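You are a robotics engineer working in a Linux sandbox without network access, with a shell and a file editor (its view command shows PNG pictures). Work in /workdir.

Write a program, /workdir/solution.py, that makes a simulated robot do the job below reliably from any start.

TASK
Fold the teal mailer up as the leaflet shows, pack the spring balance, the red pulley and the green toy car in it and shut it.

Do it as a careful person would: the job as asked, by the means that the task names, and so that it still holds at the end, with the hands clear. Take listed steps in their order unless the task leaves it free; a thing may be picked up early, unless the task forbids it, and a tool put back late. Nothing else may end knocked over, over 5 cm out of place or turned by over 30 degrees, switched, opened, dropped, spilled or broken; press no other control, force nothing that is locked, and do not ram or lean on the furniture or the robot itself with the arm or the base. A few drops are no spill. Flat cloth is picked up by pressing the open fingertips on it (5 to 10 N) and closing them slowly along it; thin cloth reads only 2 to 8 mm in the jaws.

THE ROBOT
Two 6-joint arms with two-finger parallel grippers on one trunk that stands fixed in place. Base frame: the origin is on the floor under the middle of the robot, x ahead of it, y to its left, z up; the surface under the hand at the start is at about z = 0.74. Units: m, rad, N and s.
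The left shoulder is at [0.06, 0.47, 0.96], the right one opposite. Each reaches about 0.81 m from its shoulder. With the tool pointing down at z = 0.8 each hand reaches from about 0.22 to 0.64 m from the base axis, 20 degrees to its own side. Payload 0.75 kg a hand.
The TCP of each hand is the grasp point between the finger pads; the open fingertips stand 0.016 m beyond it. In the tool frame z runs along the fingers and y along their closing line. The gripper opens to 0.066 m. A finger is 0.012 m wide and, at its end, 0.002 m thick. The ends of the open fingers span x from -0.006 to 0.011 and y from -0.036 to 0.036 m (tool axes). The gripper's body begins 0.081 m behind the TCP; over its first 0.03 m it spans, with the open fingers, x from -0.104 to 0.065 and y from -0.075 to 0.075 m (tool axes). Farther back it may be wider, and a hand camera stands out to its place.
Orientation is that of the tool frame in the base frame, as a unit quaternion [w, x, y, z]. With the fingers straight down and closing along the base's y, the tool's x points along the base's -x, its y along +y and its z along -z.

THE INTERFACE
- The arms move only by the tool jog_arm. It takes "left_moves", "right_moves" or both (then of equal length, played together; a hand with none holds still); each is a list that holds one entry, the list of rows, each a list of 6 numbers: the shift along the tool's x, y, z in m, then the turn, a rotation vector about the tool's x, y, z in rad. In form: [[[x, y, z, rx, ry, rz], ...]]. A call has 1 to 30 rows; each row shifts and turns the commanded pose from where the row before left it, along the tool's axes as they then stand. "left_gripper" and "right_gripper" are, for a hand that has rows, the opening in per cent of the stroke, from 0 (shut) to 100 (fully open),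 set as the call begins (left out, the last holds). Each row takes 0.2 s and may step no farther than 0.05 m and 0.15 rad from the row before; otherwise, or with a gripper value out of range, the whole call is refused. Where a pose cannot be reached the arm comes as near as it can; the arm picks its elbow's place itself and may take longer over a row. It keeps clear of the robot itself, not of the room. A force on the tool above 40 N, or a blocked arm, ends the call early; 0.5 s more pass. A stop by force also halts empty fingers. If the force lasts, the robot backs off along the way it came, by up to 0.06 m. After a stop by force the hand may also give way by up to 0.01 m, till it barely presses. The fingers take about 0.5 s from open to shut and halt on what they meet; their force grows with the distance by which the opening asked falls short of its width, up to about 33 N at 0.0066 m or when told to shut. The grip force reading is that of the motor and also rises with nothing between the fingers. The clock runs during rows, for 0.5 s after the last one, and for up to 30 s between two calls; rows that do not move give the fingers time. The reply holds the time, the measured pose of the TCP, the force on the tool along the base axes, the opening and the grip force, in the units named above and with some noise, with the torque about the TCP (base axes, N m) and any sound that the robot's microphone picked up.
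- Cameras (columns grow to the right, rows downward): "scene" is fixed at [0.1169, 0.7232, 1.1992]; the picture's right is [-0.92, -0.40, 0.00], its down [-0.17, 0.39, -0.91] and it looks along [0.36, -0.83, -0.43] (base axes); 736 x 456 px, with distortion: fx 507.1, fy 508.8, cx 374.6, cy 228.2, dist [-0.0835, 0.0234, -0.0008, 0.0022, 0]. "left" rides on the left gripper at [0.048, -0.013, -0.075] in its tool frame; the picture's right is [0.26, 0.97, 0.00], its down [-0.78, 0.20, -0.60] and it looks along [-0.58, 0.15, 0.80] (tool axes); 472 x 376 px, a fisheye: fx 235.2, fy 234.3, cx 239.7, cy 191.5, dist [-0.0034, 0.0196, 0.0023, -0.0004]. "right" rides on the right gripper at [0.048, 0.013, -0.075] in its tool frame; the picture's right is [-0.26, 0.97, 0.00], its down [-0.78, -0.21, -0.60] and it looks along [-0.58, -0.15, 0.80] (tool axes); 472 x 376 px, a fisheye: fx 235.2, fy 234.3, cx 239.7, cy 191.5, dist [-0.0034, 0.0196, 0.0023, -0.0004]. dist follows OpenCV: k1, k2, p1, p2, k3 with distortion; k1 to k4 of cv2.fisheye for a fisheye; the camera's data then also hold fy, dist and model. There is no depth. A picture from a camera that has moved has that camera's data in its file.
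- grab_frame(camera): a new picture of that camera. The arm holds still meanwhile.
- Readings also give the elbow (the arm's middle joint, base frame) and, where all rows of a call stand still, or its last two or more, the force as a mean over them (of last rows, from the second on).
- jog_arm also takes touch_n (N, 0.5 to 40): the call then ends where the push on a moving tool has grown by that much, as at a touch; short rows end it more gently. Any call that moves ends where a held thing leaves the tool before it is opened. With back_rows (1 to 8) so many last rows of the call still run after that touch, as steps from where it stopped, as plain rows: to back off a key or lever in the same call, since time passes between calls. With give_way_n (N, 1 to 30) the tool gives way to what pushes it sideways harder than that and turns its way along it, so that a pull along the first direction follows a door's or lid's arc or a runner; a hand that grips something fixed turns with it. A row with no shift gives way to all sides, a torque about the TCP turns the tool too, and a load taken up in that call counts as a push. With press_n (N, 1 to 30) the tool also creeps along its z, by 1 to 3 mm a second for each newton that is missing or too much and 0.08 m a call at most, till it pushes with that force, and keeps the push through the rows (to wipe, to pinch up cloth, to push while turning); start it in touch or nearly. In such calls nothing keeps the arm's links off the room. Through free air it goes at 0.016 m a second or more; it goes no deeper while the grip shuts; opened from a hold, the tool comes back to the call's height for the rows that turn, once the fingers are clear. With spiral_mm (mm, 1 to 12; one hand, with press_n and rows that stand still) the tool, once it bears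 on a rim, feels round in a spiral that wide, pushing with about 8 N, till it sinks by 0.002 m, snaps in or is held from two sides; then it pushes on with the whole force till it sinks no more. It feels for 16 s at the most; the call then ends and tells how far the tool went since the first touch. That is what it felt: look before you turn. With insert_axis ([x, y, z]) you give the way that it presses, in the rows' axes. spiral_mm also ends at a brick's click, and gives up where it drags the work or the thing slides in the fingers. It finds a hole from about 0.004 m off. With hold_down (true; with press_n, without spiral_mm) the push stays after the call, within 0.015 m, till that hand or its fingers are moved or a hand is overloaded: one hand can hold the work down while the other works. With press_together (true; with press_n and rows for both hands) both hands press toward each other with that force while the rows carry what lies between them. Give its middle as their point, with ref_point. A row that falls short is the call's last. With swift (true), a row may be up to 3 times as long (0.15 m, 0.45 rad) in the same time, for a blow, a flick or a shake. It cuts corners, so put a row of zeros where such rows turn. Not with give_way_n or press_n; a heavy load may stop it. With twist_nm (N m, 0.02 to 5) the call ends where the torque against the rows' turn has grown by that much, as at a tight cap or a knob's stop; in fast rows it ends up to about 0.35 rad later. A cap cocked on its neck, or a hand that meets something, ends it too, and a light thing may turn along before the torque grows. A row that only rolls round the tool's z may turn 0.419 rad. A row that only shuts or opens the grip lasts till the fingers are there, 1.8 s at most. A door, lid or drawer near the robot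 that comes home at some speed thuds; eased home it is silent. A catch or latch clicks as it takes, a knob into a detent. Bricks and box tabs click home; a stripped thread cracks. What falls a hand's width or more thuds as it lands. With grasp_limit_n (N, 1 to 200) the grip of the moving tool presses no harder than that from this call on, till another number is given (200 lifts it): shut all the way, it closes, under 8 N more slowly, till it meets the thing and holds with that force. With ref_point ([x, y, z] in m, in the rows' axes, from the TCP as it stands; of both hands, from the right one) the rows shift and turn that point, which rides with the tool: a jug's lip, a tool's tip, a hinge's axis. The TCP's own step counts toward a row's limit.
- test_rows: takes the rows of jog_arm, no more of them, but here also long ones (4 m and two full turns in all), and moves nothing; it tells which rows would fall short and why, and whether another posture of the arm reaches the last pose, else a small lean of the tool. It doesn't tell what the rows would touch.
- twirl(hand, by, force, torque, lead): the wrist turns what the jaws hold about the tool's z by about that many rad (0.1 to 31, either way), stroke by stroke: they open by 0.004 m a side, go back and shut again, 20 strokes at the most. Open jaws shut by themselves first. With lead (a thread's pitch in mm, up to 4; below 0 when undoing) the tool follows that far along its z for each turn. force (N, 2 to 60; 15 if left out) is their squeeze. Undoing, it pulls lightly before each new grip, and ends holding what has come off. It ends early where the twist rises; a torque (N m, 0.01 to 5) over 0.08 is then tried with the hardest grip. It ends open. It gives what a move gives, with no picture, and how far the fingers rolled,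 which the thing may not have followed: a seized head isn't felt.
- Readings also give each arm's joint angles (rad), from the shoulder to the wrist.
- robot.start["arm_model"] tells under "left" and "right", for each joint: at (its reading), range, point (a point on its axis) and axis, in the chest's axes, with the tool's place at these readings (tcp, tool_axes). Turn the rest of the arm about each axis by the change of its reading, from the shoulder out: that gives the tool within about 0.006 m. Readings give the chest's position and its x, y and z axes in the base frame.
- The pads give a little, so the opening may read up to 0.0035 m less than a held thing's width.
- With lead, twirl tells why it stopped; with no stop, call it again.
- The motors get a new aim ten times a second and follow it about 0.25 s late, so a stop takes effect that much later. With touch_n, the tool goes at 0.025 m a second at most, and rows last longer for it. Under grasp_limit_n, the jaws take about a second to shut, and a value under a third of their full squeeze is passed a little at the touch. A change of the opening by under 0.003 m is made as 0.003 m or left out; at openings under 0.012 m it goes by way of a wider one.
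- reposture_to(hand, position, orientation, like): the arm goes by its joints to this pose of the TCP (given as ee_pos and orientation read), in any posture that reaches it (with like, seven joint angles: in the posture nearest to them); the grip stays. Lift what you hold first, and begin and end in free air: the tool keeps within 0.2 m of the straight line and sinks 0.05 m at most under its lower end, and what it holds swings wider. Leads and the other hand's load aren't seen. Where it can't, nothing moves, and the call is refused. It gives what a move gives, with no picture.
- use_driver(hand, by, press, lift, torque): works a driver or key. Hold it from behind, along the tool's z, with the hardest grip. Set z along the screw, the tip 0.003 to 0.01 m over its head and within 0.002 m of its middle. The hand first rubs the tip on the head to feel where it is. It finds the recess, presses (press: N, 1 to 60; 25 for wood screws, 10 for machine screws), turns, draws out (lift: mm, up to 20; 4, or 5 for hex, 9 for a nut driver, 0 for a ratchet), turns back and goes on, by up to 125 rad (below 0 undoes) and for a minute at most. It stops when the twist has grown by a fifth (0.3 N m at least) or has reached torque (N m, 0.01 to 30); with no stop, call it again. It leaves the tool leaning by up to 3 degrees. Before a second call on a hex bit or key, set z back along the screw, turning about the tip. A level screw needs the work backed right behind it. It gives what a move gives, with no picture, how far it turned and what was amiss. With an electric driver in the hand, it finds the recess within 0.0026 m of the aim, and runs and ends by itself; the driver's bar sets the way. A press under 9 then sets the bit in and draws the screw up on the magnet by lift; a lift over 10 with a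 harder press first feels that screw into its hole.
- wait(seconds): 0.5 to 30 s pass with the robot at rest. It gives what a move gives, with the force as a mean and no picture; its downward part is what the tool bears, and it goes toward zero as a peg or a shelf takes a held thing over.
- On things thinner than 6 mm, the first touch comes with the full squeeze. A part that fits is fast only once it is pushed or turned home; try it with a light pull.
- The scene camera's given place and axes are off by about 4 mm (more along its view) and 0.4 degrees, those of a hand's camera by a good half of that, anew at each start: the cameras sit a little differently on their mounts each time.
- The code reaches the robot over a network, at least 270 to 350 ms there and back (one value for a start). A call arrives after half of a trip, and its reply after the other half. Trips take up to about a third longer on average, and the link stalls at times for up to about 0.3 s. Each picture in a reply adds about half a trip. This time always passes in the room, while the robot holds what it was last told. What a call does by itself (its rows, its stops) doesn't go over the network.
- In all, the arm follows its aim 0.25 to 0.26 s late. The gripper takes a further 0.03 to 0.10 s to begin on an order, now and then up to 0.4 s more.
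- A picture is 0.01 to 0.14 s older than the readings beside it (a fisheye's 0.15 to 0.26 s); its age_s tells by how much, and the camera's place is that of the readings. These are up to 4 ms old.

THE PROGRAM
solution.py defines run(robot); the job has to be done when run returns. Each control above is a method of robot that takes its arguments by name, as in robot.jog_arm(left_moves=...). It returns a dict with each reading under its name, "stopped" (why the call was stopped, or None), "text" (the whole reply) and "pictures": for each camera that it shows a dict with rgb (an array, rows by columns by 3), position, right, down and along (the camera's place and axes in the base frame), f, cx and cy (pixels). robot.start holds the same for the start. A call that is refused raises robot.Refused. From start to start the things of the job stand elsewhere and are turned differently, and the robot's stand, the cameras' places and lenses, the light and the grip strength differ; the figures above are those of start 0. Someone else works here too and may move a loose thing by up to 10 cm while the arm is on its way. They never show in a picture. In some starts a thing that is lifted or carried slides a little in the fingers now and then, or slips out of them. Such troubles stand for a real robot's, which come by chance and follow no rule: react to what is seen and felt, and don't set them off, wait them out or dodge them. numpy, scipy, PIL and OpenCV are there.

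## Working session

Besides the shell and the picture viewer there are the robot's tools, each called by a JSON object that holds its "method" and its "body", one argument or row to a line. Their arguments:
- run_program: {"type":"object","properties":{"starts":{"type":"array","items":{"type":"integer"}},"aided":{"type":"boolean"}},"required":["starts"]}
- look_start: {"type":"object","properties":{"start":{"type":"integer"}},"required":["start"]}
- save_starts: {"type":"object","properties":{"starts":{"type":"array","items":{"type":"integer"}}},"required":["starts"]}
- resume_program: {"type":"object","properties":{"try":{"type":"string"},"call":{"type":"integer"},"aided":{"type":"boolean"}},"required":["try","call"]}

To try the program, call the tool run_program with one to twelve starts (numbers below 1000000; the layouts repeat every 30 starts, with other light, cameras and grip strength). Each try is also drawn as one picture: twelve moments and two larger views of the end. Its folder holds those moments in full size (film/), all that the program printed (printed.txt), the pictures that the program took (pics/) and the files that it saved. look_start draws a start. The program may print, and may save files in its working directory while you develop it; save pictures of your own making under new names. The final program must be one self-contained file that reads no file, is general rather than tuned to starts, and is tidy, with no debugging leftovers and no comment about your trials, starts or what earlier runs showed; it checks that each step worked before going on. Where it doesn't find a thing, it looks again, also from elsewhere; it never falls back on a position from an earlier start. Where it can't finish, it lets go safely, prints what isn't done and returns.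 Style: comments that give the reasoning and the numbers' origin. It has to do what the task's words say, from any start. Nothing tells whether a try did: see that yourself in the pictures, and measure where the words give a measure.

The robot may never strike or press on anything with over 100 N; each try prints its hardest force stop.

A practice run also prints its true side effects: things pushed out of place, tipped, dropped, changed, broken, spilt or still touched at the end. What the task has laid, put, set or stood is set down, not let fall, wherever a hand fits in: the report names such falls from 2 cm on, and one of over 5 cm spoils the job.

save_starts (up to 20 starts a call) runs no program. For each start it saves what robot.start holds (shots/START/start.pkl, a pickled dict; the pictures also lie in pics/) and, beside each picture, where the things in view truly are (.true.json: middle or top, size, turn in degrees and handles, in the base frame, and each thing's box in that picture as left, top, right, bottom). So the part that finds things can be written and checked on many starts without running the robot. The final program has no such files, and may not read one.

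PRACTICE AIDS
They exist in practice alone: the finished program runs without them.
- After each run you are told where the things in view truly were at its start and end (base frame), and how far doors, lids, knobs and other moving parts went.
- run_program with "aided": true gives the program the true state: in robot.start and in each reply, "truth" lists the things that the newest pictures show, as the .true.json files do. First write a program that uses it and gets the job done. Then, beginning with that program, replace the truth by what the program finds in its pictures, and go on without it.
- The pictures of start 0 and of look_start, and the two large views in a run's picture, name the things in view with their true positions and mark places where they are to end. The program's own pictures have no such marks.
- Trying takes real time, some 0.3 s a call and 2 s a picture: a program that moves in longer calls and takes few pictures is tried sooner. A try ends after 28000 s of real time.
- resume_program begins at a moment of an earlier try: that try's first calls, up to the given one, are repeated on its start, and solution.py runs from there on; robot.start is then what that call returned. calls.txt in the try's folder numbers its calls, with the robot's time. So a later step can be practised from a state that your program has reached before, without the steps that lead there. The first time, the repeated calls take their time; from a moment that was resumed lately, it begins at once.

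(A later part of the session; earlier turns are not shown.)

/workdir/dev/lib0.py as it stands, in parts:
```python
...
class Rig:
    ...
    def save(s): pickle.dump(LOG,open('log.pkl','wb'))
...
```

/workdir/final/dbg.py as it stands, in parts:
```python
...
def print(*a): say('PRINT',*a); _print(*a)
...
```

```bash
cd /workdir && ls runs | tail -15 && ls runs/073_start78 && wc -l solution.py
```

```text
069_start44
069_start47
070_start34
071_start34
072_start34
073_start51
073_start53
073_start56
073_start60
073_start62
073_start65
073_start66
073_start70
073_start74
073_start78
calls.txt
film
film.png
pics
printed.txt
solution.py
2609 solution.py
```

View /workdir/runs/073_start78/film.png

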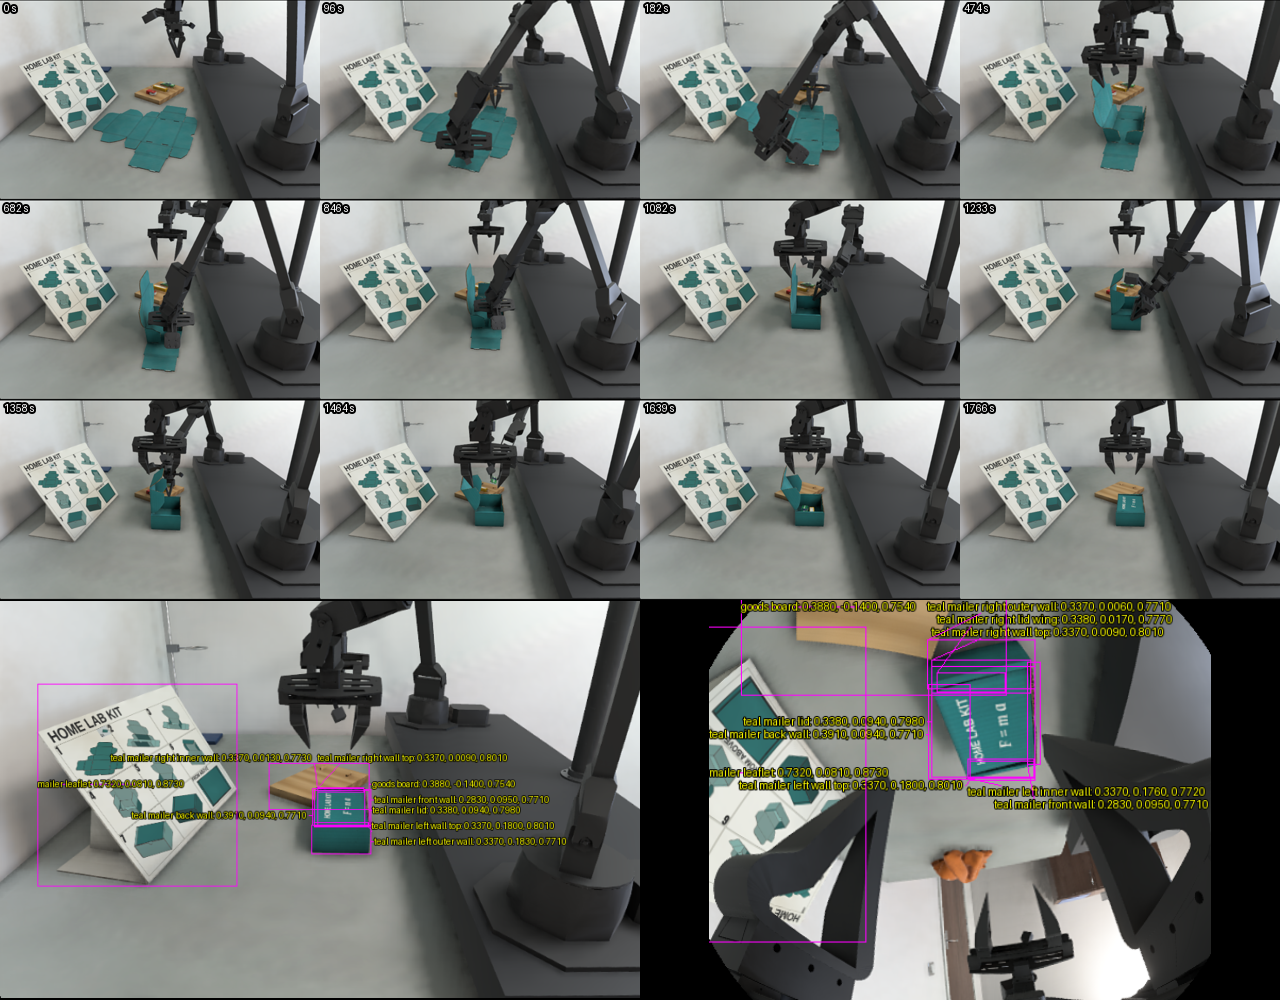

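```bash
cd /workdir && python3 - <<'E'
from PIL import Image
import os
S=[74,65,60,62,53,66,70,51,56]
for s in S[:1]:
    print(sorted(os.listdir(f'runs/073_start{s}/film')))
W=Image.new('RGB',(1280,200*9))
for i,s in enumerate(S):
    im=Image.open(f'runs/073_start{s}/film.png').convert('RGB')
    W.paste(im.crop((0,0,320,200)),(0,200*i))
    W.paste(im.crop((640,400,1280,600)),(320,200*i))
    W.paste(im.crop((640,600,1280,1000)).resize((320,200)),(960,200*i))
W.save('/tmp/sum073.png')
E
cat runs/073_start78/printed.txt | tail -20; grep -n "def fold_side" -A95 final/p4.py
```

```text
['00_0s.png', '01_96s.png', '02_174s.png', '03_437s.png', '04_673s.png', '05_804s.png', '06_1084s.png', '07_1246s.png', '08_1376s.png', '09_1466s.png', '10_1652s.png', '11_1780s.png']
Once more: fold the right back ear in
Setback (roll the right wall): stopped in row 1 (left hand): the force on the tool passed its limit at 40 N (the readings are from after the stop); the commanded pose is now the measured one
The goods are packed and the lid is seen shut.
295:def fold_side(rig, hand, other):
296-    if hand.side in rig.locked:
297-        return
298-    outer, top, inner = strips = [hand.own(strip) for strip in STRIPS]
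299-    holder = (other, hold_floor)
300-
301-    def square():       # one push takes the walls from 76 to 82 degrees, and more add little
302-        work('square the walls', lambda a: min(a['front'], a['back']) > 80.5,
303-             lambda i: square_walls(hand), holder, {'front': 83, 'back': 83},
304-             enough=lambda a: min(a['front'], a['back']) > 77)
305-
306-    def lift(attempt):
307-        lift_edge(hand, -20, 151, 61, 38, 8 + attempt, (0, 0), seconds=3)
308-
309-    def lifted(angles):     # a fingertip needs 8 mm under the flap's edge
310-        return on_card(frames(angles)[inner], 0, 212 * hand.mirror[1], 0)[2] > 8
311-
312-    def lift_and_raise(attempt):
313-        if attempt and rig.angles[outer] < 8:
314-            rig.angles.update(dict.fromkeys(strips, 0.))
315-        for name in strips:
316-            rig.known.pop(name, None)
317-        work(f'lift the {hand.side} flap', lifted, lift, holder, {inner: 13}, tries=5)
318-        take_hold(*holder)
319-        raise_side(hand)
320-
321-    def roll(attempt):
322-        square()
323-        take_hold(*holder)
324-        if rig.angles[outer] < 82:
325-            roll_side(hand)
326-        press_ridge(hand, (10, 16, 22) if rig.clicks or not attempt else (16, 22, 27))
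327-
328-    square()
329-    work(f'raise the {hand.side} wall', lambda a: a[outer] > 28 and a[top] + a[inner] > 38,
330-         lift_and_raise, holder, {outer: 42, top: 44, inner: 13}, tries=4)
331-    choose_bench(rig, ROOM_RAISED)      # with the right flap up, less room is needed
332-    square_parts = dict.fromkeys(strips + [hand.own('front ear'), hand.own('back ear')], 90.)
333-    work(f'roll the {hand.side} wall', lambda a: a[outer] > 82 and rig.clicks, roll,
334-         holder, {**square_parts, 'front': 88, 'back': 88}, {outer: 52, top: 48, inner: 60},
335-         tries=4, last=True)
336-    rig.locked.append(hand.side)
337-    rig.known.update(square_parts)
338-    if len(rig.locked) == 2:
339-        rig.known.update(front=90., back=90.)
340-    rig.angles.update(rig.known)
341-
342-
343-def fold_right_wall(rig, left, right):
344-    fold_side(rig, right, left)
345-
346-
347-def fold_left_wall(rig, left, right):
348-    fold_side(rig, left, right)
349-
350-
351-def fold_flaps(rig, left, right):
352-    work('fold the tuck', lambda a: a['tuck'] > 40, lambda i: fold_tuck(left),
353-         (right, hold_wall), {'tuck': POISED['tuck']})
354-    for hand, other in ((left, right), (right, left)):
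355-        wing = hand.own('wing')
356-        work(f'fold the {wing}', lambda a: a[wing] > 32, lambda i: fold_wing(hand),
357-             (other, hold_wall), {wing: 44})
358-        work(f'crease the {wing}', lambda a: a[wing] > 83, lambda i: crease_wing(hand),
359-             (other, hold_wall), {wing: 92}, last=True)
360-    work('lean the lid back', lambda a: a['lid'] < -18, lambda i: lean_lid(left),
361-         (right, hold_ridge), {'lid': -28, 'tuck': 42}, last=True)
362-
363-
364-def shut_lid(rig, left, right):
365-    holder = (right, hold_ridge)
366-
367-    def poised(angles):
368-        return 6 < angles['lid'] < 22 and 44 < angles['tuck'] < 68
369-
370-    def poise(attempt):
371-        if rig.angles['lid'] < -10:
372-            swing_lid(left)
373-        else:
374-            fold_tuck(left, POISED['lid'])
375-
376-    def shut(attempt):
377-        if rig.angles['lid'] < 72:
378-            work('stand the lid up', poised, poise, holder, POISED, tries=4)
379-            take_hold(*holder)
380-            tuck_in(left)
381-        else:       # the tuck is in, but the lid has crept up
382-            left.work_with(MIDDLE)
383-            left.travel(moved(lid_press(72, 10), z=50), 56)
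384-            left.arrive(lid_press(72, 10))
385-        release(rig)        # the wings come down beside the holding hand
386-        to_lookout(right)
387-        press_lid(left)
388-
389-    # With the tuck outside the front wall, the lid springs back to about 54 degrees.
390-    work('shut the lid', lambda a: a['lid'] > 85, shut, holder,
```

View /tmp/sum073.png

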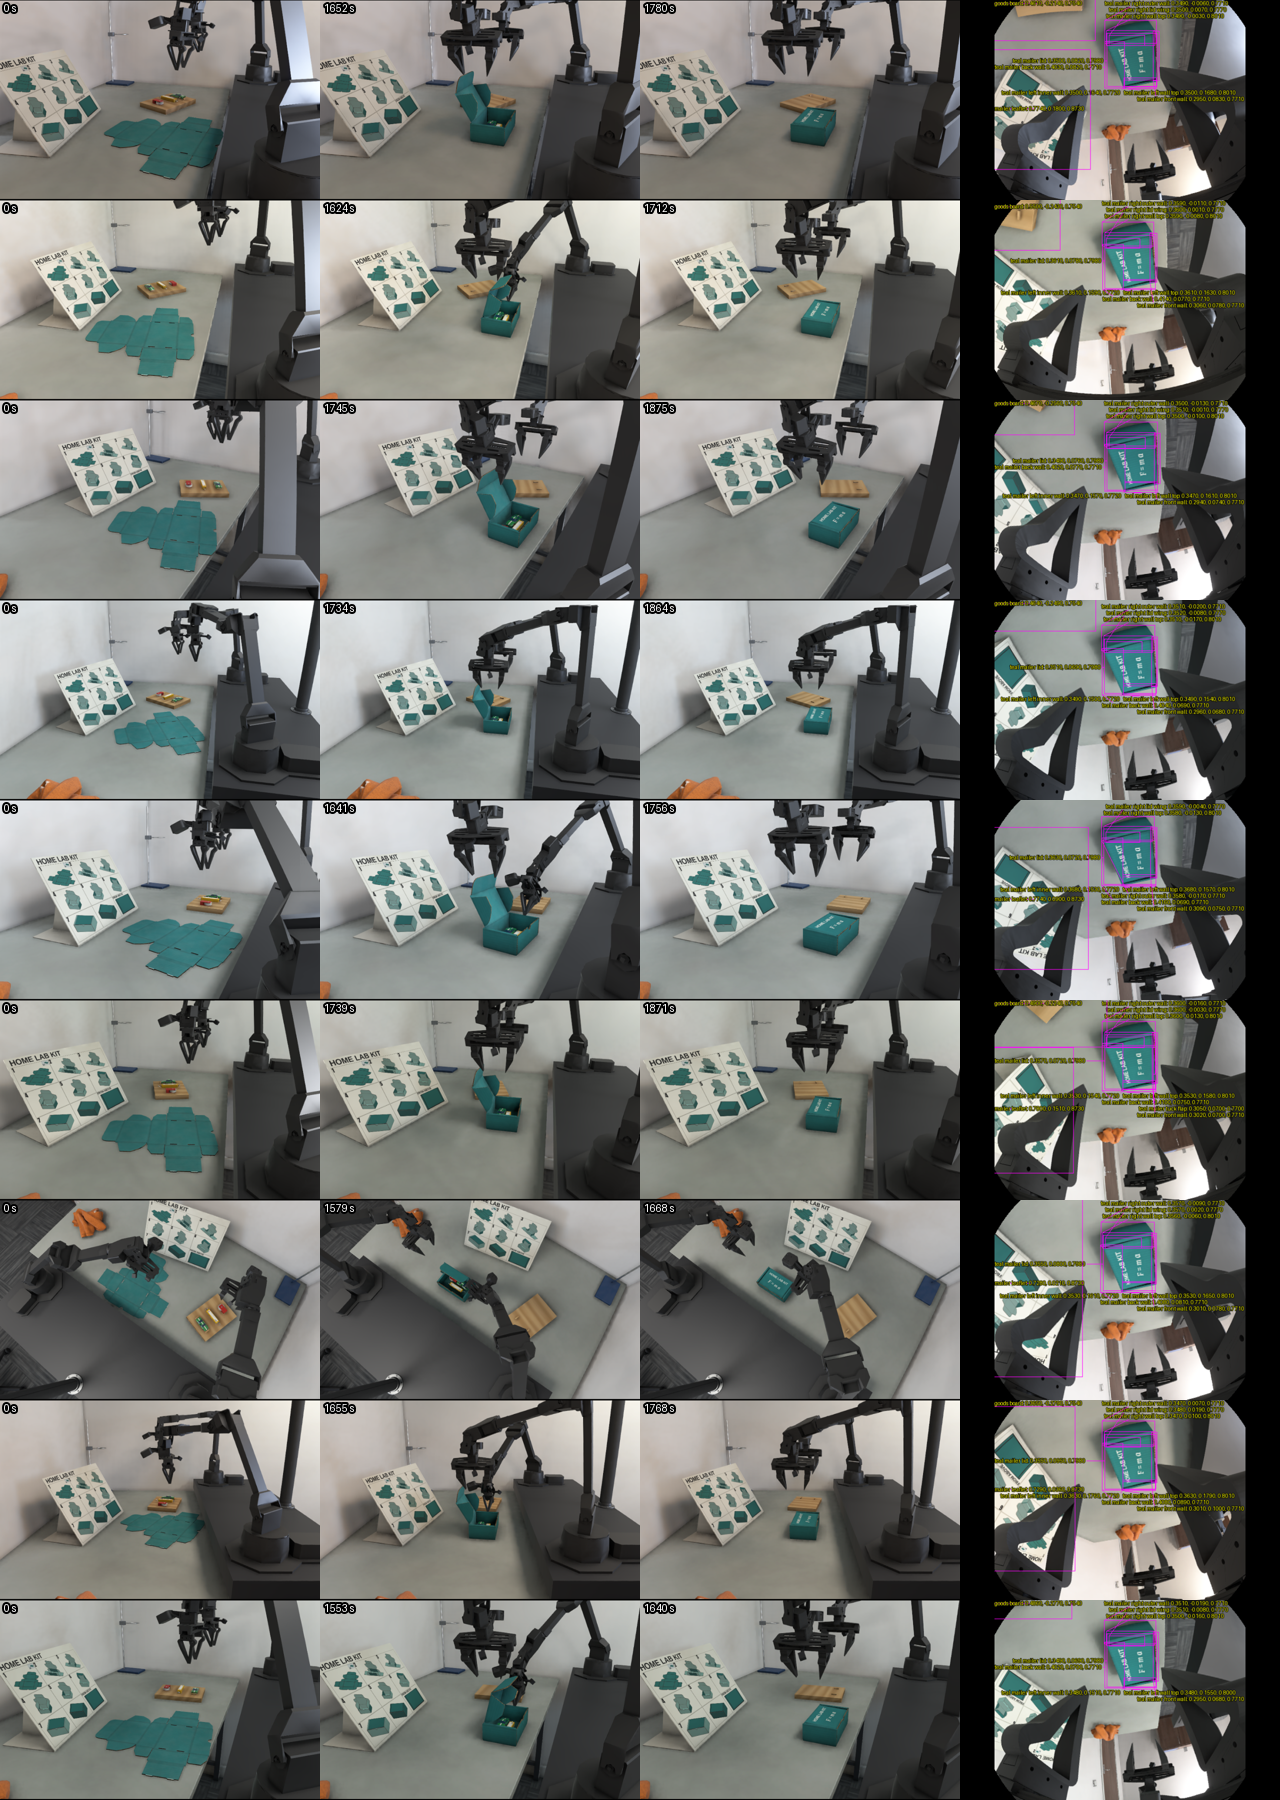

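```bash
cd /workdir && grep -n "^def work" -A75 solution.py; grep -n "^def press_ridge" -A40 solution.py; grep -n "^def roll_side" -A60 solution.py; grep -n "clicks" solution.py
```

```text
2054:def work(what, done, action, holder, *outcomes, enough=None, tries=3, last=False):
2055-    """Repeats action(attempt) till done(angles), with the holder (hand, way to hold) in place.
2056-
2057-    Once it has been tried, enough(angles) will do, if given. `last` says that this hold is not
2058-    needed afterwards, so both hands can look at the result.
2059-    """
2060-    rig, upset = holder[0].rig, False
2061-    for attempt in range(tries):
2062-        if done(rig.angles):
2063-            return
2064-        if attempt:
2065-            print(f'Once more: {what}')
2066-        try:
2067-            recentre(rig, upset)
2068-            take_hold(*holder)
2069-            action(attempt)
2070-            if last:
2071-                release(rig)
2072-        except Setback as setback:
2073-            print(f'Setback ({what}): {setback}')
2074-            upset = True
2075-            recover(rig)
2076-        observe(rig, *outcomes)
2077-        done = enough or done
2078-    if not done(rig.angles):
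2079-        raise Stuck(f'could not {what}')
2080-
2081-
2082-# ==================================================================================================
2083-# Getting ready
2084-# ==================================================================================================
2085-
2086-# Both arms reach all round a mailer at x = 0.345, clear of the robot's stand and of the leaflet.
2087-# It lies as far to the left of y = 0.07 as the board requires and the right arm's reach allows.
2088-BENCH_X, BENCH_Y_LEAST, BENCH_Y_MOST = .345, .07, .21
2089-# Room that the right hand sweeps: from u, to u, out to v. The first number is how far in from the
2090-# board's rim an obstacle must lie to count: at 0 the board itself, at 25 only the goods on it.
2091-ROOM_FLAT = ((0, -65, 20, 253), (0, -65, 100, 233), (0, -120, 220, 150),
2092-             (25, -65, 30, 275), (25, -95, 150, 262))
2093-ROOM_RAISED = ((0, -70, 70, 122), (25, -70, 70, 145))
2094-ROOM_BOX = ((0, -62, 62, 98),)
2095-# Poses for the calibration: x and y from the blank's middle, z, lean of the fingers and roll. The
2096-# far ones are safe with an uncalibrated arm; the near ones span the postures of the work.
2097-FAR = ((.02, .06, .98, (0, .3), 0), (.04, .02, .9, (-.2, .45), -.6), (.02, 0, .86, (-.1, .7), .3))
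2098-NEAR = ((.05, 0, .93, (-.3, .45), 0), (.07, .04, .85, (-.3, .15), -1.2),
2099-        (.04, -.02, .84, (-.1, .8), -.2), (.08, 0, .86, (-.3, .7), 1.), (.11, 0, .86, (-.5, .5), 0))
2100-
2101-
2102-def choose_bench(rig, room):
2103-    corners = vec((1, 1), (1, -1), (-1, -1), (-1, 1))
2104-    y = BENCH_Y_LEAST
2105-    for inset, u_from, u_to, v in room:
2106-        outline = np.c_[corners * (BOARD_SIZE / 2 - inset) / 1e3, np.zeros(4)]
2107-        rim = apply(rig.board, np.linspace(outline, np.roll(outline, 1, 0), 60).reshape(-1, 3))
2108-        u = (rim[:, 0] - BENCH_X) * 1e3
2109-        y = np.max(rim[(u > u_from) & (u < u_to), 1] + v / 1e3, initial=y)
2110-    # Far to the left, a slight turn brings the back ear nearer to the right shoulder.
2111-    yaw = np.interp(y, (.16, BENCH_Y_MOST), (0, -3))
2112-    rig.bench = pose(Rz(yaw), (BENCH_X, min(y, BENCH_Y_MOST), TABLE))
2113-
2114-
2115-def parked(rig, side):
2116-    s = LEFTWARD[side]
2117-    return pose(tool_axes((0, -.3 * s, -1), (-1, 0, 0)),
2118-                (.35, np.clip(rig.mailer[1, 3] + .27 * s, -.3, .42), .97))
2119-
2120-
2121-def sweep_to(rig, side, T):
2122-    rig.move({side: [T]}, step=.045, turn=.14, free=True)
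2123-
2124-
2125-def survey(rig, side, stations, middle):
2126-    """Sights the blank from each station, drawn toward the shoulder where the arm is too short."""
2127-    s = LEFTWARD[side]
2128-    for x, y, z, lean, roll in stations:
2129-        T = pose(tool_axes((lean[0], -s * lean[1], -1), (-np.cos(roll), -s * np.sin(roll), 0)),
1759:def press_ridge(hand, forces):
1760-    """Presses a rolled wall home from above."""
1761-    def ridge(z):
1762-        return tip_at(aim(180, 76, (0, 1, 0)), (-8, 82.5, z))
1763-
1764-    hand.work_with(MIDDLE)
1765-    hand.travel(ridge(100), 0)
1766-    hand.arrive(ridge(72))
1767-    hand.go(ridge(63), step=.004)
1768-    for force in forces:
1769-        hand.go(push=(0, 0, -force), rows=2, still=1)
1770-    hand.go(push=(0, 0, 0), rows=2)
1771-    hand.shift(z=50)
1772-
1773-
1774-# ==================================================================================================
1775-# Tuck, wings and lid
1776-# ==================================================================================================
1777-# The lid has no catch. It stays shut because the tuck springs against the front wall, so the tuck
1778-# must never be bent much past 115 degrees, and so rests at 54. It is bent on to enter the box only
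1779-# while the lid goes down, starting from nearly upright.
1780-
1781-POISED = {'lid': 13, 'tuck': 54}
1782-LID_SPRING = 35     # degrees by which the lid returns from wherever it has been bent to
1783-
1784-
1785-def on_lid(lid, along, behind=0):
1786-    return on_card(frames({'back': 90, 'lid': lid})['lid'], 113 + along, 0, -behind)
1787-
1788-
1789-def fold_tuck(hand, lid_to=None):
1790-    """Takes the tuck by its end and sets its crease; before that, if asked, the lid's as well."""
1791-    lid, tuck = hand.rig.angles['lid'], hand.rig.angles['tuck']
1792-    # The hand comes aslant from beyond an upright tuck's free edge. The more the tuck hangs over,
1793-    # the less room the robot's stand and the table leave there, so the slant goes the other way.
1794-    skew = cos_sin(np.interp(lid + tuck, (0, 165), (25, -20)))
1795-
1796-    def grip(lid, tuck):
1797-        F = frames({'back': 90, 'lid': lid, 'tuck': tuck})['tuck']
1798-        R = tool_axes(-F[:3, :3] @ (skew[1], skew[0], 0), F[:3, 0])
1799-        return tip_at(R, on_card(F, 241.7, 60))
1728:def roll_side(hand):
1729-    """Rolls the raised flap into a double wall and draws its tabs down into the floor's slots."""
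1730-    rig = hand.rig
1731-    rig.clicks = 0
1732-    hand.work_with(MIDDLE)
1733-    curled = rig.angles[hand.own('top')] + rig.angles[hand.own('inner')] >= 85
1734-    (curl_over if curled else roll_over)(hand)
1735-    # The grip sets the wall's thickness, and with that whether the tabs stand over their slots.
1736-    for grip in (13, 17, 10, 20):
1737-        hand.go(jaws(83.5, 29, 90))
1738-        # The tabs scrape across the floor, so the hand lifts a little while it squeezes.
1739-        hand.go(jaws(84.5, 31, 90), gap=0, push=(0, 0, 2), rows=3, still=2)
1740-        if hand.arm.gap > 11:
1741-            hand.go(push=(0, 0, 7), rows=2, still=2)
1742-        if hand.arm.gap > 11:       # the finished wall is 10 mm thick
1743-            raise Setback('the wall does not close')
1744-        hand.go(push=(0, 0, 0), still=3, grasp_limit_n=grip)
1745-        hand.arm.goal = hand.arm.true()
1746-        for force in range(12, 37, 4):      # in steps, so that the pads do not shoot down the wall
1747-            hand.go(push=(0, 0, -force), rows=2, still=1)
1748-            if rig.clicks or hand.error()[2] < -7 or hand.upward_force() > 30:
1749-                break
1750-        hand.arm.goal = hand.arm.true()
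1751-        hand.go(push=(0, 0, 0), rows=2)
1752-        hand.go(gap=20, still=2, grasp_limit_n=200)
1753-        if rig.clicks:
1754-            break
1755-    hand.go(jaws(84.5, 30, 90), gap=36, still=1)
1756-    hand.shift(z=80)
1757-
1758-
1759-def press_ridge(hand, forces):
1760-    """Presses a rolled wall home from above."""
1761-    def ridge(z):
1762-        return tip_at(aim(180, 76, (0, 1, 0)), (-8, 82.5, z))
1763-
1764-    hand.work_with(MIDDLE)
1765-    hand.travel(ridge(100), 0)
1766-    hand.arrive(ridge(72))
1767-    hand.go(ridge(63), step=.004)
1768-    for force in forces:
1769-        hand.go(push=(0, 0, -force), rows=2, still=1)
1770-    hand.go(push=(0, 0, 0), rows=2)
1771-    hand.shift(z=50)
1772-
1773-
1774-# ==================================================================================================
1775-# Tuck, wings and lid
1776-# ==================================================================================================
1777-# The lid has no catch. It stays shut because the tuck springs against the front wall, so the tuck
1778-# must never be bent much past 115 degrees, and so rests at 54. It is bent on to enter the box only
1779-# while the lid goes down, starting from nearly upright.
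1780-
1781-POISED = {'lid': 13, 'tuck': 54}
1782-LID_SPRING = 35     # degrees by which the lid returns from wherever it has been bent to
1783-
1784-
1785-def on_lid(lid, along, behind=0):
1786-    return on_card(frames({'back': 90, 'lid': lid})['lid'], 113 + along, 0, -behind)
1787-
1788-
341:        self.clicks = 0                 # heard since a side wall last began to be rolled
352:        self.clicks += sum(line.count('click') for line in lines if line.startswith('heard'))
1731:    rig.clicks = 0
1748:            if rig.clicks or hand.error()[2] < -7 or hand.upward_force() > 30:
1753:        if rig.clicks:
2261:        press_ridge(hand, (10, 16, 22) if rig.clicks or not attempt else (16, 22, 27))
2268:    work(f'roll the {hand.side} wall', lambda a: a[outer] > 82 and rig.clicks, roll,
```

```bash
cd /workdir && grep -n -i "40 N\|limit\|click" runs/073_start78/calls.txt | cut -c1-260 | head -20; head -5 runs/073_start78/calls.txt | cut -c1-300; wc -l runs/073_start78/calls.txt
```

```text
1 2.5 s reposture_to
2 4.0 s reposture_to
3 5.6 s jog_arm
4 5.9 s grab_frame
5 8.0 s jog_arm
815 runs/073_start78/calls.txt
```

```bash
cd /workdir && sed -n 325,560p solution.py
```

```text
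        self.robot = robot
        self.arms = {side: Arm(side, robot.start) for side in SIDES}
        self.scene_mount = np.eye(4)    # correction of the scene camera's given pose
        self.sightings = []             # views of the flat blank
        self.places = []                # where the flat blank has lain, in turn
        # Its pose now. Until it has been seen, this is only a frame for the hands to move in.
        self.mailer = ON_TABLE @ planar(BENCH_X, 0, 0)
        self.bench = None               # the pose at which it is worked on
        self.angles = dict.fromkeys(PANELS, 0.)
        # Creases whose angle is beyond doubt: not yet touched, or locked by the tabs.
        self.known = {f'{side} {strip}': 0. for side in SIDES for strip in STRIPS}
        self.locked = []                # the sides whose wall has clicked home
        self.board = None               # pose of the top of the board that the goods lie on
        self.hold = None                # which hand holds the mailer down, and how
        self.load = None                # what the right hand carries
        self.fumbled = False            # a good has got out of the jaws, and may lie any way up
        self.clicks = 0                 # heard since a side wall last began to be rolled

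    def busy(self, side):
        return bool(self.hold and self.hold.side == side or self.load and side == 'right')

    def call(self, name, **arguments):
        try:
            reply = getattr(self.robot, name)(**arguments)
        except self.robot.Refused as refusal:
            raise Setback(f'refused: {refusal}') from refusal
        lines = reply['text'].split('\n')
        self.clicks += sum(line.count('click') for line in lines if line.startswith('heard'))
        if name != 'grab_frame':
            for arm in self.arms.values():
                arm.update(reply)
        return reply

    def send(self, commands, **options):
        """Plays commanded poses. False if the robot broke off because its jaws came empty."""
        paths = {side: [self.arms[side].command] for side in commands}
        for targets in zip(*commands.values()):
            legs = [(path, path[-1], T) for path, T in zip(paths.values(), targets)]
            # A row may be 0.05 m and 0.15 rad long, and a call may have 30 rows.
            count = int(max(max(vec(*apart(a, b)) / (.045, .14)) for _, a, b in legs)) + 1
            for path, a, b in legs:
                path += [between(a, b, (k + 1) / count) for k in range(count)]
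        for first in range(0, min(map(len, paths.values())) - 1, 30):
            parts = {side: path[first:first + 31] for side, path in paths.items()}
            moves = {side + '_moves': [[np.roll(to_six(inv(a) @ b), 3).tolist()
                                        for a, b in zip(part, part[1:])]]
                     for side, part in parts.items()}
            reply = self.call('jog_arm', **moves, **options)
            for side, part in parts.items():
                self.arms[side].command = part[-1]
            stop = reply['stopped']
            if stop or 'approached as far' in reply['text']:
                for side in SIDES if stop else parts:       # a stop resets both arms' commands
                    self.arms[side].halted()
                if stop and 'left the tool' in stop:
                    return False
                raise Setback(stop or 'out of reach')
        return True

    def move(self, goals, push=None, step=.03, turn=.12, rows=1, still=0, free=False, **options):
        """Moves the hands together through their lists of true poses, in the base frame.

        Each leg takes at least `rows` rows, none longer than `step` (m) and `turn` (rad), and
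        `still` rows at rest follow. `free` says that nothing is touched on the way.
        """
        paths = {side: [self.arms[side].goal] for side in goals}
        for targets in zip(*goals.values()):
            legs = [(path, path[-1], T) for path, T in zip(paths.values(), targets)]
            longest = max(max(vec(*apart(a, b)) / (step, turn)) for _, a, b in legs)
            count = max(rows, int(longest - 1e-6) + 1)
            for path, a, b in legs:
                path += [between(a, b, (k + 1) / count) for k in range(count)]
        commands, q_before = {}, {}
        for side, path in paths.items():
            arm = self.arms[side]
            planned = arm.plan(path[1:], push and push[side])
            commands[side], q_before[side] = planned + planned[-1:] * still, arm.q
            arm.goal = path[-1]
        finished = self.send(commands, **options)
        if finished and free:
            for side in goals:
                self.arms[side].learn(q_before[side])
        return finished

    def settle(self, *sides):
        """Takes out the last millimetres of error before a hand touches anything."""
        arms = [self.arms[side] for side in sides]
        for _ in range(2):
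            late = {arm.side: [arm.goal] for arm in arms if apart(arm.true(), arm.goal)[0] > .001}
            if late:
                self.move(late, free=True)
        if any(apart(arm.true(), arm.goal)[0] > .009 for arm in arms):
            raise Setback('something is in the way')

    def anchor(self, side, command):
        """Rows are relative to the command, so an absolute move makes that known exactly."""
        arm = self.arms[side]
        x, y, z, w = Rotation.from_matrix(command[:3, :3]).as_quat().tolist()
        self.call('reposture_to', hand=side, position=command[:3, 3].tolist(),
                  orientation=[w, x, y, z], like=arm.posture)
        arm.command, arm.command_known = command, True

    def look(self, camera):
        return Picture(self, self.call('grab_frame', camera=camera), camera)

    def camera_pose(self, picture):
        """Where the camera truly was, by the present calibration."""
        if picture.camera == 'scene':
            return picture.given @ self.scene_mount
        arm = self.arms[picture.camera]
        return forward(arm.side, picture.q + arm.offsets) @ picture.given @ arm.mount


# ==================================================================================================
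# The mailer
# ==================================================================================================

CARD = 3.                               # thickness, mm
STRIPS = ('outer', 'top', 'inner')      # a side wall rolls over: up, across and down again


@dataclass
class Panel:
    """A flat part of the blank, in mm. A positive angle at its crease lifts it off the table."""
    parent: str
    pivot: tuple
    axis: tuple
    outline: np.ndarray


def cut_pattern():
    """The blank as it lies flat, measured in pictures of it. Parents come before children."""
    notch = [(-113, 0) + 10 * cos_sin(a) for a in range(-90, 91, 45)]
    tuck = np.array([(217.7, 72.5), (254, 72), (263, 69), (269.5, 62.5), (272, 53)])
    ear = np.array([(58, 85), (58, 130), (61, 134), (94.5, 134), (108.5, 110), (110.5, 85)])
    middle = {
        'floor': ('', 0, [(-54, -88.2), (54, -88.2), (54, 88.2), (-54, 88.2)]),
        'front': ('floor', -54, [(-54, -85), (-113, -85), *notch, (-113, 85), (-54, 85)]),
        'back': ('floor', 54, [(54, -85), (113, -85), (113, 85), (54, 85)]),
        'lid': ('back', 113, [(113, -76.7), (217.7, -76.7), (217.7, 76.7), (113, 76.7)]),
        'tuck': ('lid', 217.7, [*tuck * (1, -1), *tuck[::-1]])}
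    paired = {
        'front ear': ('front', 85, ear * (-1, 1)),
        'back ear': ('back', 85, ear),
        'outer': ('floor', 88.2, [(-55, 88.2), (-55, 147.3), (55, 147.3), (55, 88.2)]),
        'top': ('outer', 147.3, [(-51.5, 147.3), (-51.5, 154.1), (51.5, 154.1), (51.5, 147.3)]),
        'inner': ('top', 154.1, [(-51.5, 154.1), (-48.5, 212), (48.5, 212), (51.5, 154.1)]),
        'wing': ('lid', 76.7, [(115, 76.7), (118, 90), (128, 104), (160, 127), (194, 127),
                               (211, 76.7)])}
    panels = {name: Panel(parent, (u, 0), (0, -np.sign(u)), np.array(outline, float))
              for name, (parent, u, outline) in middle.items()}
    for side, s in LEFTWARD.items():
        for name, (parent, v, outline) in paired.items():
            parent = f'{side} {parent}' if parent in paired else parent
            panels[f'{side} {name}'] = Panel(parent, (0, v * s), (s, 0), np.array(outline) * (1, s))
    return panels


PANELS = cut_pattern()
NAMES = list(PANELS)
WALL = {1: 'back', -1: 'front'}         # by the sign of u


def frames(angles):
    """For each panel, the pose that carries it from the flat blank to its folded place."""
    F = {'floor': np.eye(4)}
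    for name in NAMES[1:]:
        panel = PANELS[name]
        R = rotation(np.radians(angles.get(name, 0.)) * vec(*panel.axis, 0))
        pivot = vec(*panel.pivot, CARD / 2) / 1e3
        F[name] = F[panel.parent] @ pose(R, pivot - R @ pivot)
    return F


def on_card(F, u, v, z=CARD / 2):
    """Where a point of the flat blank is, in mm, once its panel has the pose F."""
    return apply(F, vec(u, v, z) / 1e3) * 1e3


def lineage(name):
    """The creases that move this panel."""
    return [] if name == 'floor' else lineage(PANELS[name].parent) + [name]


MOVED_BY = np.array([[crease in lineage(name) for crease in NAMES] for name in NAMES])


class Border:
    """Points 3 mm apart round every panel, halfway through the card."""

    def __init__(self):
        rows = []
        for i, panel in enumerate(PANELS.values()):
            others = [p.outline for p in PANELS.values() if p is not panel]
            for a, b in zip(panel.outline, np.roll(panel.outline, -1, 0)):
                count = max(1, int(np.linalg.norm(b - a) / 3))
                points = a + (b - a) * ((np.arange(count) + .5) / count)[:, None]
                out = unit((b[1] - a[1], a[0] - b[0]))
                if inside(panel.outline, ((a + b) / 2 + out * .2)[None])[0]:
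                    out = -out
                # Where no other panel adjoins, the card is cut and shows its brown core.
                cut = ~np.any([inside(other, points + out * .3) for other in others], 0)
                rows += [(i, *p / 1e3, CARD / 2e3, *out, 0, c) for p, c in zip(points, cut)]
        rows = np.array(rows)
        self.panel, self.cut = rows[:, 0].astype(int), rows[:, 7] > 0
        self.points, self.outward = rows[:, 1:4], rows[:, 4:7]

    def folded(self, F):
        """The points, their outward directions and their panels' normals."""
        T = np.array([F[name] for name in NAMES])[self.panel]
        R = T[:, :3, :3]
        return (np.einsum('nij,nj->ni', R, self.points) + T[:, :3, 3],
                np.einsum('nij,nj->ni', R, self.outward), R[:, :, 2])


BORDER = Border()


def first_hit(F, origin, rays):
    """Distance to the first panel on each ray, and that panel's number (-1 for none)."""
    nearest, which = np.full(len(rays), np.inf), np.full(len(rays), -1)
    for i, (name, panel) in enumerate(PANELS.items()):
        to_flat = inv(F[name])
        o, d = apply(to_flat, origin), rays @ to_flat[:3, :3].T
        t = (CARD / 2e3 - o[2]) / (d[:, 2] + 1e-12)
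        hit = (t > 0) & (t < nearest) & inside(panel.outline, (o + d * t[:, None])[:, :2] * 1e3)
        nearest[hit], which[hit] = t[hit], i
    return nearest, which


# ==================================================================================================
# Pictures
# ==================================================================================================

TEAL = .38      # tealness halfway between the card's and that of grey things under a colour cast
```

```bash
cd /workdir && awk '{printf "%s:%s:%s ", $1,$2,substr($4,1,1)} END{print ""}' runs/073_start78/calls.txt | fold -w 220 | sed -n 8,22p; ls runs/073_start78/pics | head -400 | tr '\n' ' ' | fold -w 220 | head -30
```

```text
 144:316.7:w 145:317.7:j 146:321.4:j 147:322.8:j 148:324.0:j 149:325.2:j 150:326.6:j 151:328.2:j 152:334.0:j 153:339.9:j 154:341.1:j 155:341.4:g 156:341.9:g 157:342.3:g 158:350.6:j 159:352.2:j 160:353.6:j 161:354.6:j 162
:355.6:j 163:356.8:j 164:357.9:j 165:358.9:j 166:359.9:j 167:360.9:j 168:362.5:j 169:362.8:g 170:363.3:g 171:370.5:j 172:371.7:j 173:374.9:j 174:376.9:j 175:378.2:j 176:399.0:w 177:400.0:j 178:402.5:j 179:403.9:j 180:408
.6:j 181:409.8:j 182:410.1:g 183:410.6:g 184:418.2:j 185:419.4:j 186:420.4:j 187:421.4:j 188:424.6:j 189:426.7:j 190:428.0:j 191:448.8:w 192:449.9:j 193:452.3:j 194:453.7:j 195:455.4:j 196:456.6:j 197:458.2:j 198:463.4:j
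 199:465.1:j 200:472.0:j 201:473.6:j 202:474.8:j 203:475.1:g 204:475.6:g 205:476.1:g 206:483.9:j 207:485.3:j 208:486.3:j 209:487.5:j 210:488.5:j 211:489.5:j 212:490.6:j 213:492.2:j 214:492.5:g 215:492.9:g 216:497.7:j 217
:498.9:j 218:499.9:j 219:500.9:j 220:504.2:j 221:506.3:j 222:507.5:j 223:528.3:w 224:529.5:j 225:531.9:j 226:533.4:j 227:539.6:j 228:540.8:j 229:541.1:g 230:541.6:g 231:547.5:j 232:548.8:j 233:549.9:j 234:550.9:j 235:554
.1:j 236:556.1:j 237:557.5:j 238:578.4:w 239:579.4:j 240:581.8:j 241:583.2:j 242:589.6:j 243:590.9:j 244:591.2:g 245:591.6:g 246:599.1:j 247:600.3:j 248:601.5:j 249:602.5:j 250:603.5:j 251:607.0:j 252:609.0:j 253:610.2:j
 254:631.0:w 255:632.0:j 256:634.5:j 257:636.0:j 258:642.8:j 259:644.6:j 260:645.0:g 261:645.4:g 262:651.0:j 263:652.2:j 264:653.2:j 265:654.2:j 266:656.4:j 267:658.0:j 268:659.3:j 269:666.0:j 270:667.2:j 271:668.2:j 272
:671.2:j 273:673.2:j 274:674.6:j 275:679.7:j 276:681.4:j 277:681.7:g 278:682.2:g 279:687.2:j 280:688.6:j 281:689.6:j 282:690.6:j 283:691.6:j 284:692.7:j 285:693.7:j 286:694.7:j 287:695.7:j 288:697.4:j 289:699.1:j 290:702
.3:j 291:706.1:w 292:707.1:j 293:708.3:j 294:709.4:j 295:714.5:j 296:714.9:g 297:715.3:g 298:722.6:j 299:723.7:j 300:724.9:j 301:725.9:j 302:726.9:j 303:727.9:j 304:729.9:j 305:731.8:j 306:733.6:j 307:735.2:j 308:736.9:j
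 309:738.1:j 310:739.4:j 311:740.8:j 312:742.0:j 313:743.2:j 314:749.0:w 315:750.0:j 316:753.4:j 317:754.5:j 318:760.1:j 319:760.4:g 320:760.9:g 321:762.7:j 322:766.5:j 323:767.9:j 324:769.5:j 325:770.7:j 326:771.9:j 327
:773.5:j 328:780.2:j 329:781.4:j 330:786.9:j 331:787.1:g 332:787.6:g 333:788.1:g 334:795.4:j 335:796.4:j 336:797.8:j 337:798.8:j 338:799.8:j 339:801.0:j 340:802.0:j 341:803.1:j 342:804.7:j 343:806.1:j 344:806.4:g 345:806
.9:g 346:812.8:j 347:814.0:j 348:815.0:j 349:816.1:j 350:818.3:j 351:819.9:j 352:821.1:j 353:828.4:j 354:830.0:j 355:831.3:j 356:832.3:j 357:833.3:j 358:836.3:j 359:838.4:j 360:839.8:j 361:843.6:j 362:844.8:j 363:845.1:g
 364:845.6:g 365:851.3:j 366:852.5:j 367:854.1:j 368:856.4:j 369:858.2:j 370:859.6:j 371:861.0:j 372:862.4:j 373:864.4:j 374:866.0:j 375:867.7:j 376:869.1:j 377:870.1:j 378:871.9:j 379:873.5:j 380:875.0:j 381:876.2:j 382
:877.2:j 383:878.6:j 384:880.4:j 385:881.6:j 386:882.8:j 387:884.6:j 388:891.2:j 389:892.2:r 390:894.0:j 391:899.2:j 392:900.2:r 393:900.5:g 394:901.0:g 395:901.5:g 396:910.4:j 397:913.0:j 398:914.4:j 399:915.4:j 400:916
.5:j 401:917.7:j 402:918.8:j 403:919.8:j 404:920.8:j 405:921.8:j 406:923.4:j 407:923.7:g 408:924.2:g 409:928.1:j 410:929.4:j 411:930.6:j 412:931.6:j 413:932.9:j 414:933.9:j 415:935.0:j 416:936.1:j 417:937.7:j 418:939.3:j
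000_left.json 000_left.png 000_right.json 000_right.png 000_scene.json 000_scene.png 005_left.json 005_left.png 007_left.json 007_left.png 010_left.json 010_left.png 013_right.json 013_right.png 016_right.json 016_right.
png 018_right.json 018_right.png 022_right.json 022_right.png 026_left.json 026_left.png 029_left.json 029_left.png 031_left.json 031_left.png 034_left.json 034_left.png 036_left.json 036_left.png 040_right.json 040_righ
t.png 042_right.json 042_right.png 045_right.json 045_right.png 048_right.json 048_right.png 050_right.json 050_right.png 056_left.json 056_left.png 057_right.json 057_right.png 058_scene.json 058_scene.png 088_left.json
 088_left.png 089_right.json 089_right.png 090_scene.json 090_scene.png 102_left.json 102_left.png 103_scene.json 103_scene.png 118_left.json 118_left.png 119_scene.json 119_scene.png 140_left.json 140_left.png 141_scene
.json 141_scene.png 159_left.json 159_left.png 160_scene.json 160_scene.png 186_left.json 186_left.png 187_right.json 187_right.png 188_scene.json 188_scene.png 201_left.json 201_left.png 202_scene.json 202_scene.png 215
_left.json 215_left.png 216_scene.json 216_scene.png 238_left.json 238_left.png 239_right.json 239_right.png 240_scene.json 240_scene.png 249_right.json 249_right.png 250_scene.json 250_scene.png 265_right.json 265_right
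.png 266_scene.json 266_scene.png 281_right.json 281_right.png 282_scene.json 282_scene.png 298_right.json 298_right.png 299_scene.json 299_scene.png 316_right.json 316_right.png 317_scene.json 317_scene.png 335_right.js
on 335_right.png 336_scene.json 336_scene.png 359_right.json 359_right.png 360_scene.json 360_scene.png 371_left.json 371_left.png 372_right.json 372_right.png 373_scene.json 373_scene.png 384_right.json 384_right.png 38
5_scene.json 385_scene.png 403_right.json 403_right.png 404_scene.json 404_scene.png 434_left.json 434_left.png 435_right.json 435_right.png 436_scene.json 436_scene.png 448_left.json 448_left.png 449_scene.json 449_scen
e.png 466_left.json 466_left.png 467_scene.json 467_scene.png 488_left.json 488_left.png 489_scene.json 489_scene.png 532_left.json 532_left.png 533_right.json 533_right.png 534_scene.json 534_scene.png 541_left.json 541
_left.png 542_scene.json 542_scene.png 554_left.json 554_left.png 555_scene.json 555_scene.png 569_left.json 569_left.png 570_scene.json 570_scene.png 592_left.json 592_left.png 593_right.json 593_right.png 594_scene.jso
n 594_scene.png 602_right.json 602_right.png 603_scene.json 603_scene.png 617_right.json 617_right.png 618_scene.json 618_scene.png 642_left.json 642_left.png 643_right.json 643_right.png 644_scene.json 644_scene.png 654
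_left.json 654_left.png 655_scene.json 655_scene.png 672_left.json 672_left.png 673_right.json 673_right.png 674_scene.json 674_scene.png 681_left.json 681_left.png 682_scene.json 682_scene.png 690_left.json 690_left.png
 691_right.json 691_right.png 692_scene.json 692_scene.png 695_right.json 695_right.png 697_right.json 697_right.png 701_right.json 701_right.png 707_left.json 707_left.png 708_scene.json 708_scene.png 713_right.json 713
_right.png 724_right.json 724_right.png 726_right.json 726_right.png 728_right.json 728_right.png 730_right.json 730_right.png 733_right.json 733_right.png 740_left.json 740_left.png 741_scene.json 741_scene.png 746_righ
t.json 746_right.png 757_right.json 757_right.png 759_right.json 759_right.png 761_right.json 761_right.png 763_right.json 763_right.png 767_right.json 767_right.png 773_left.json 773_left.png 774_scene.json 774_scene.pn
g 779_right.json 779_right.png 790_right.json 790_right.png 792_right.json 792_right.png 794_right.json 794_right.png 798_left.json 798_left.png 799_right.json 799_right.png 800_scene.json 800_scene.png 811_left.json 811
_left.png 812_scene.json 812_scene.png 822_left.json 822_left.png 823_scene.json 823_scene.png 857_left.json 857_left.png 858_right.json 858_right.png 859_scene.json 859_scene.png 
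```

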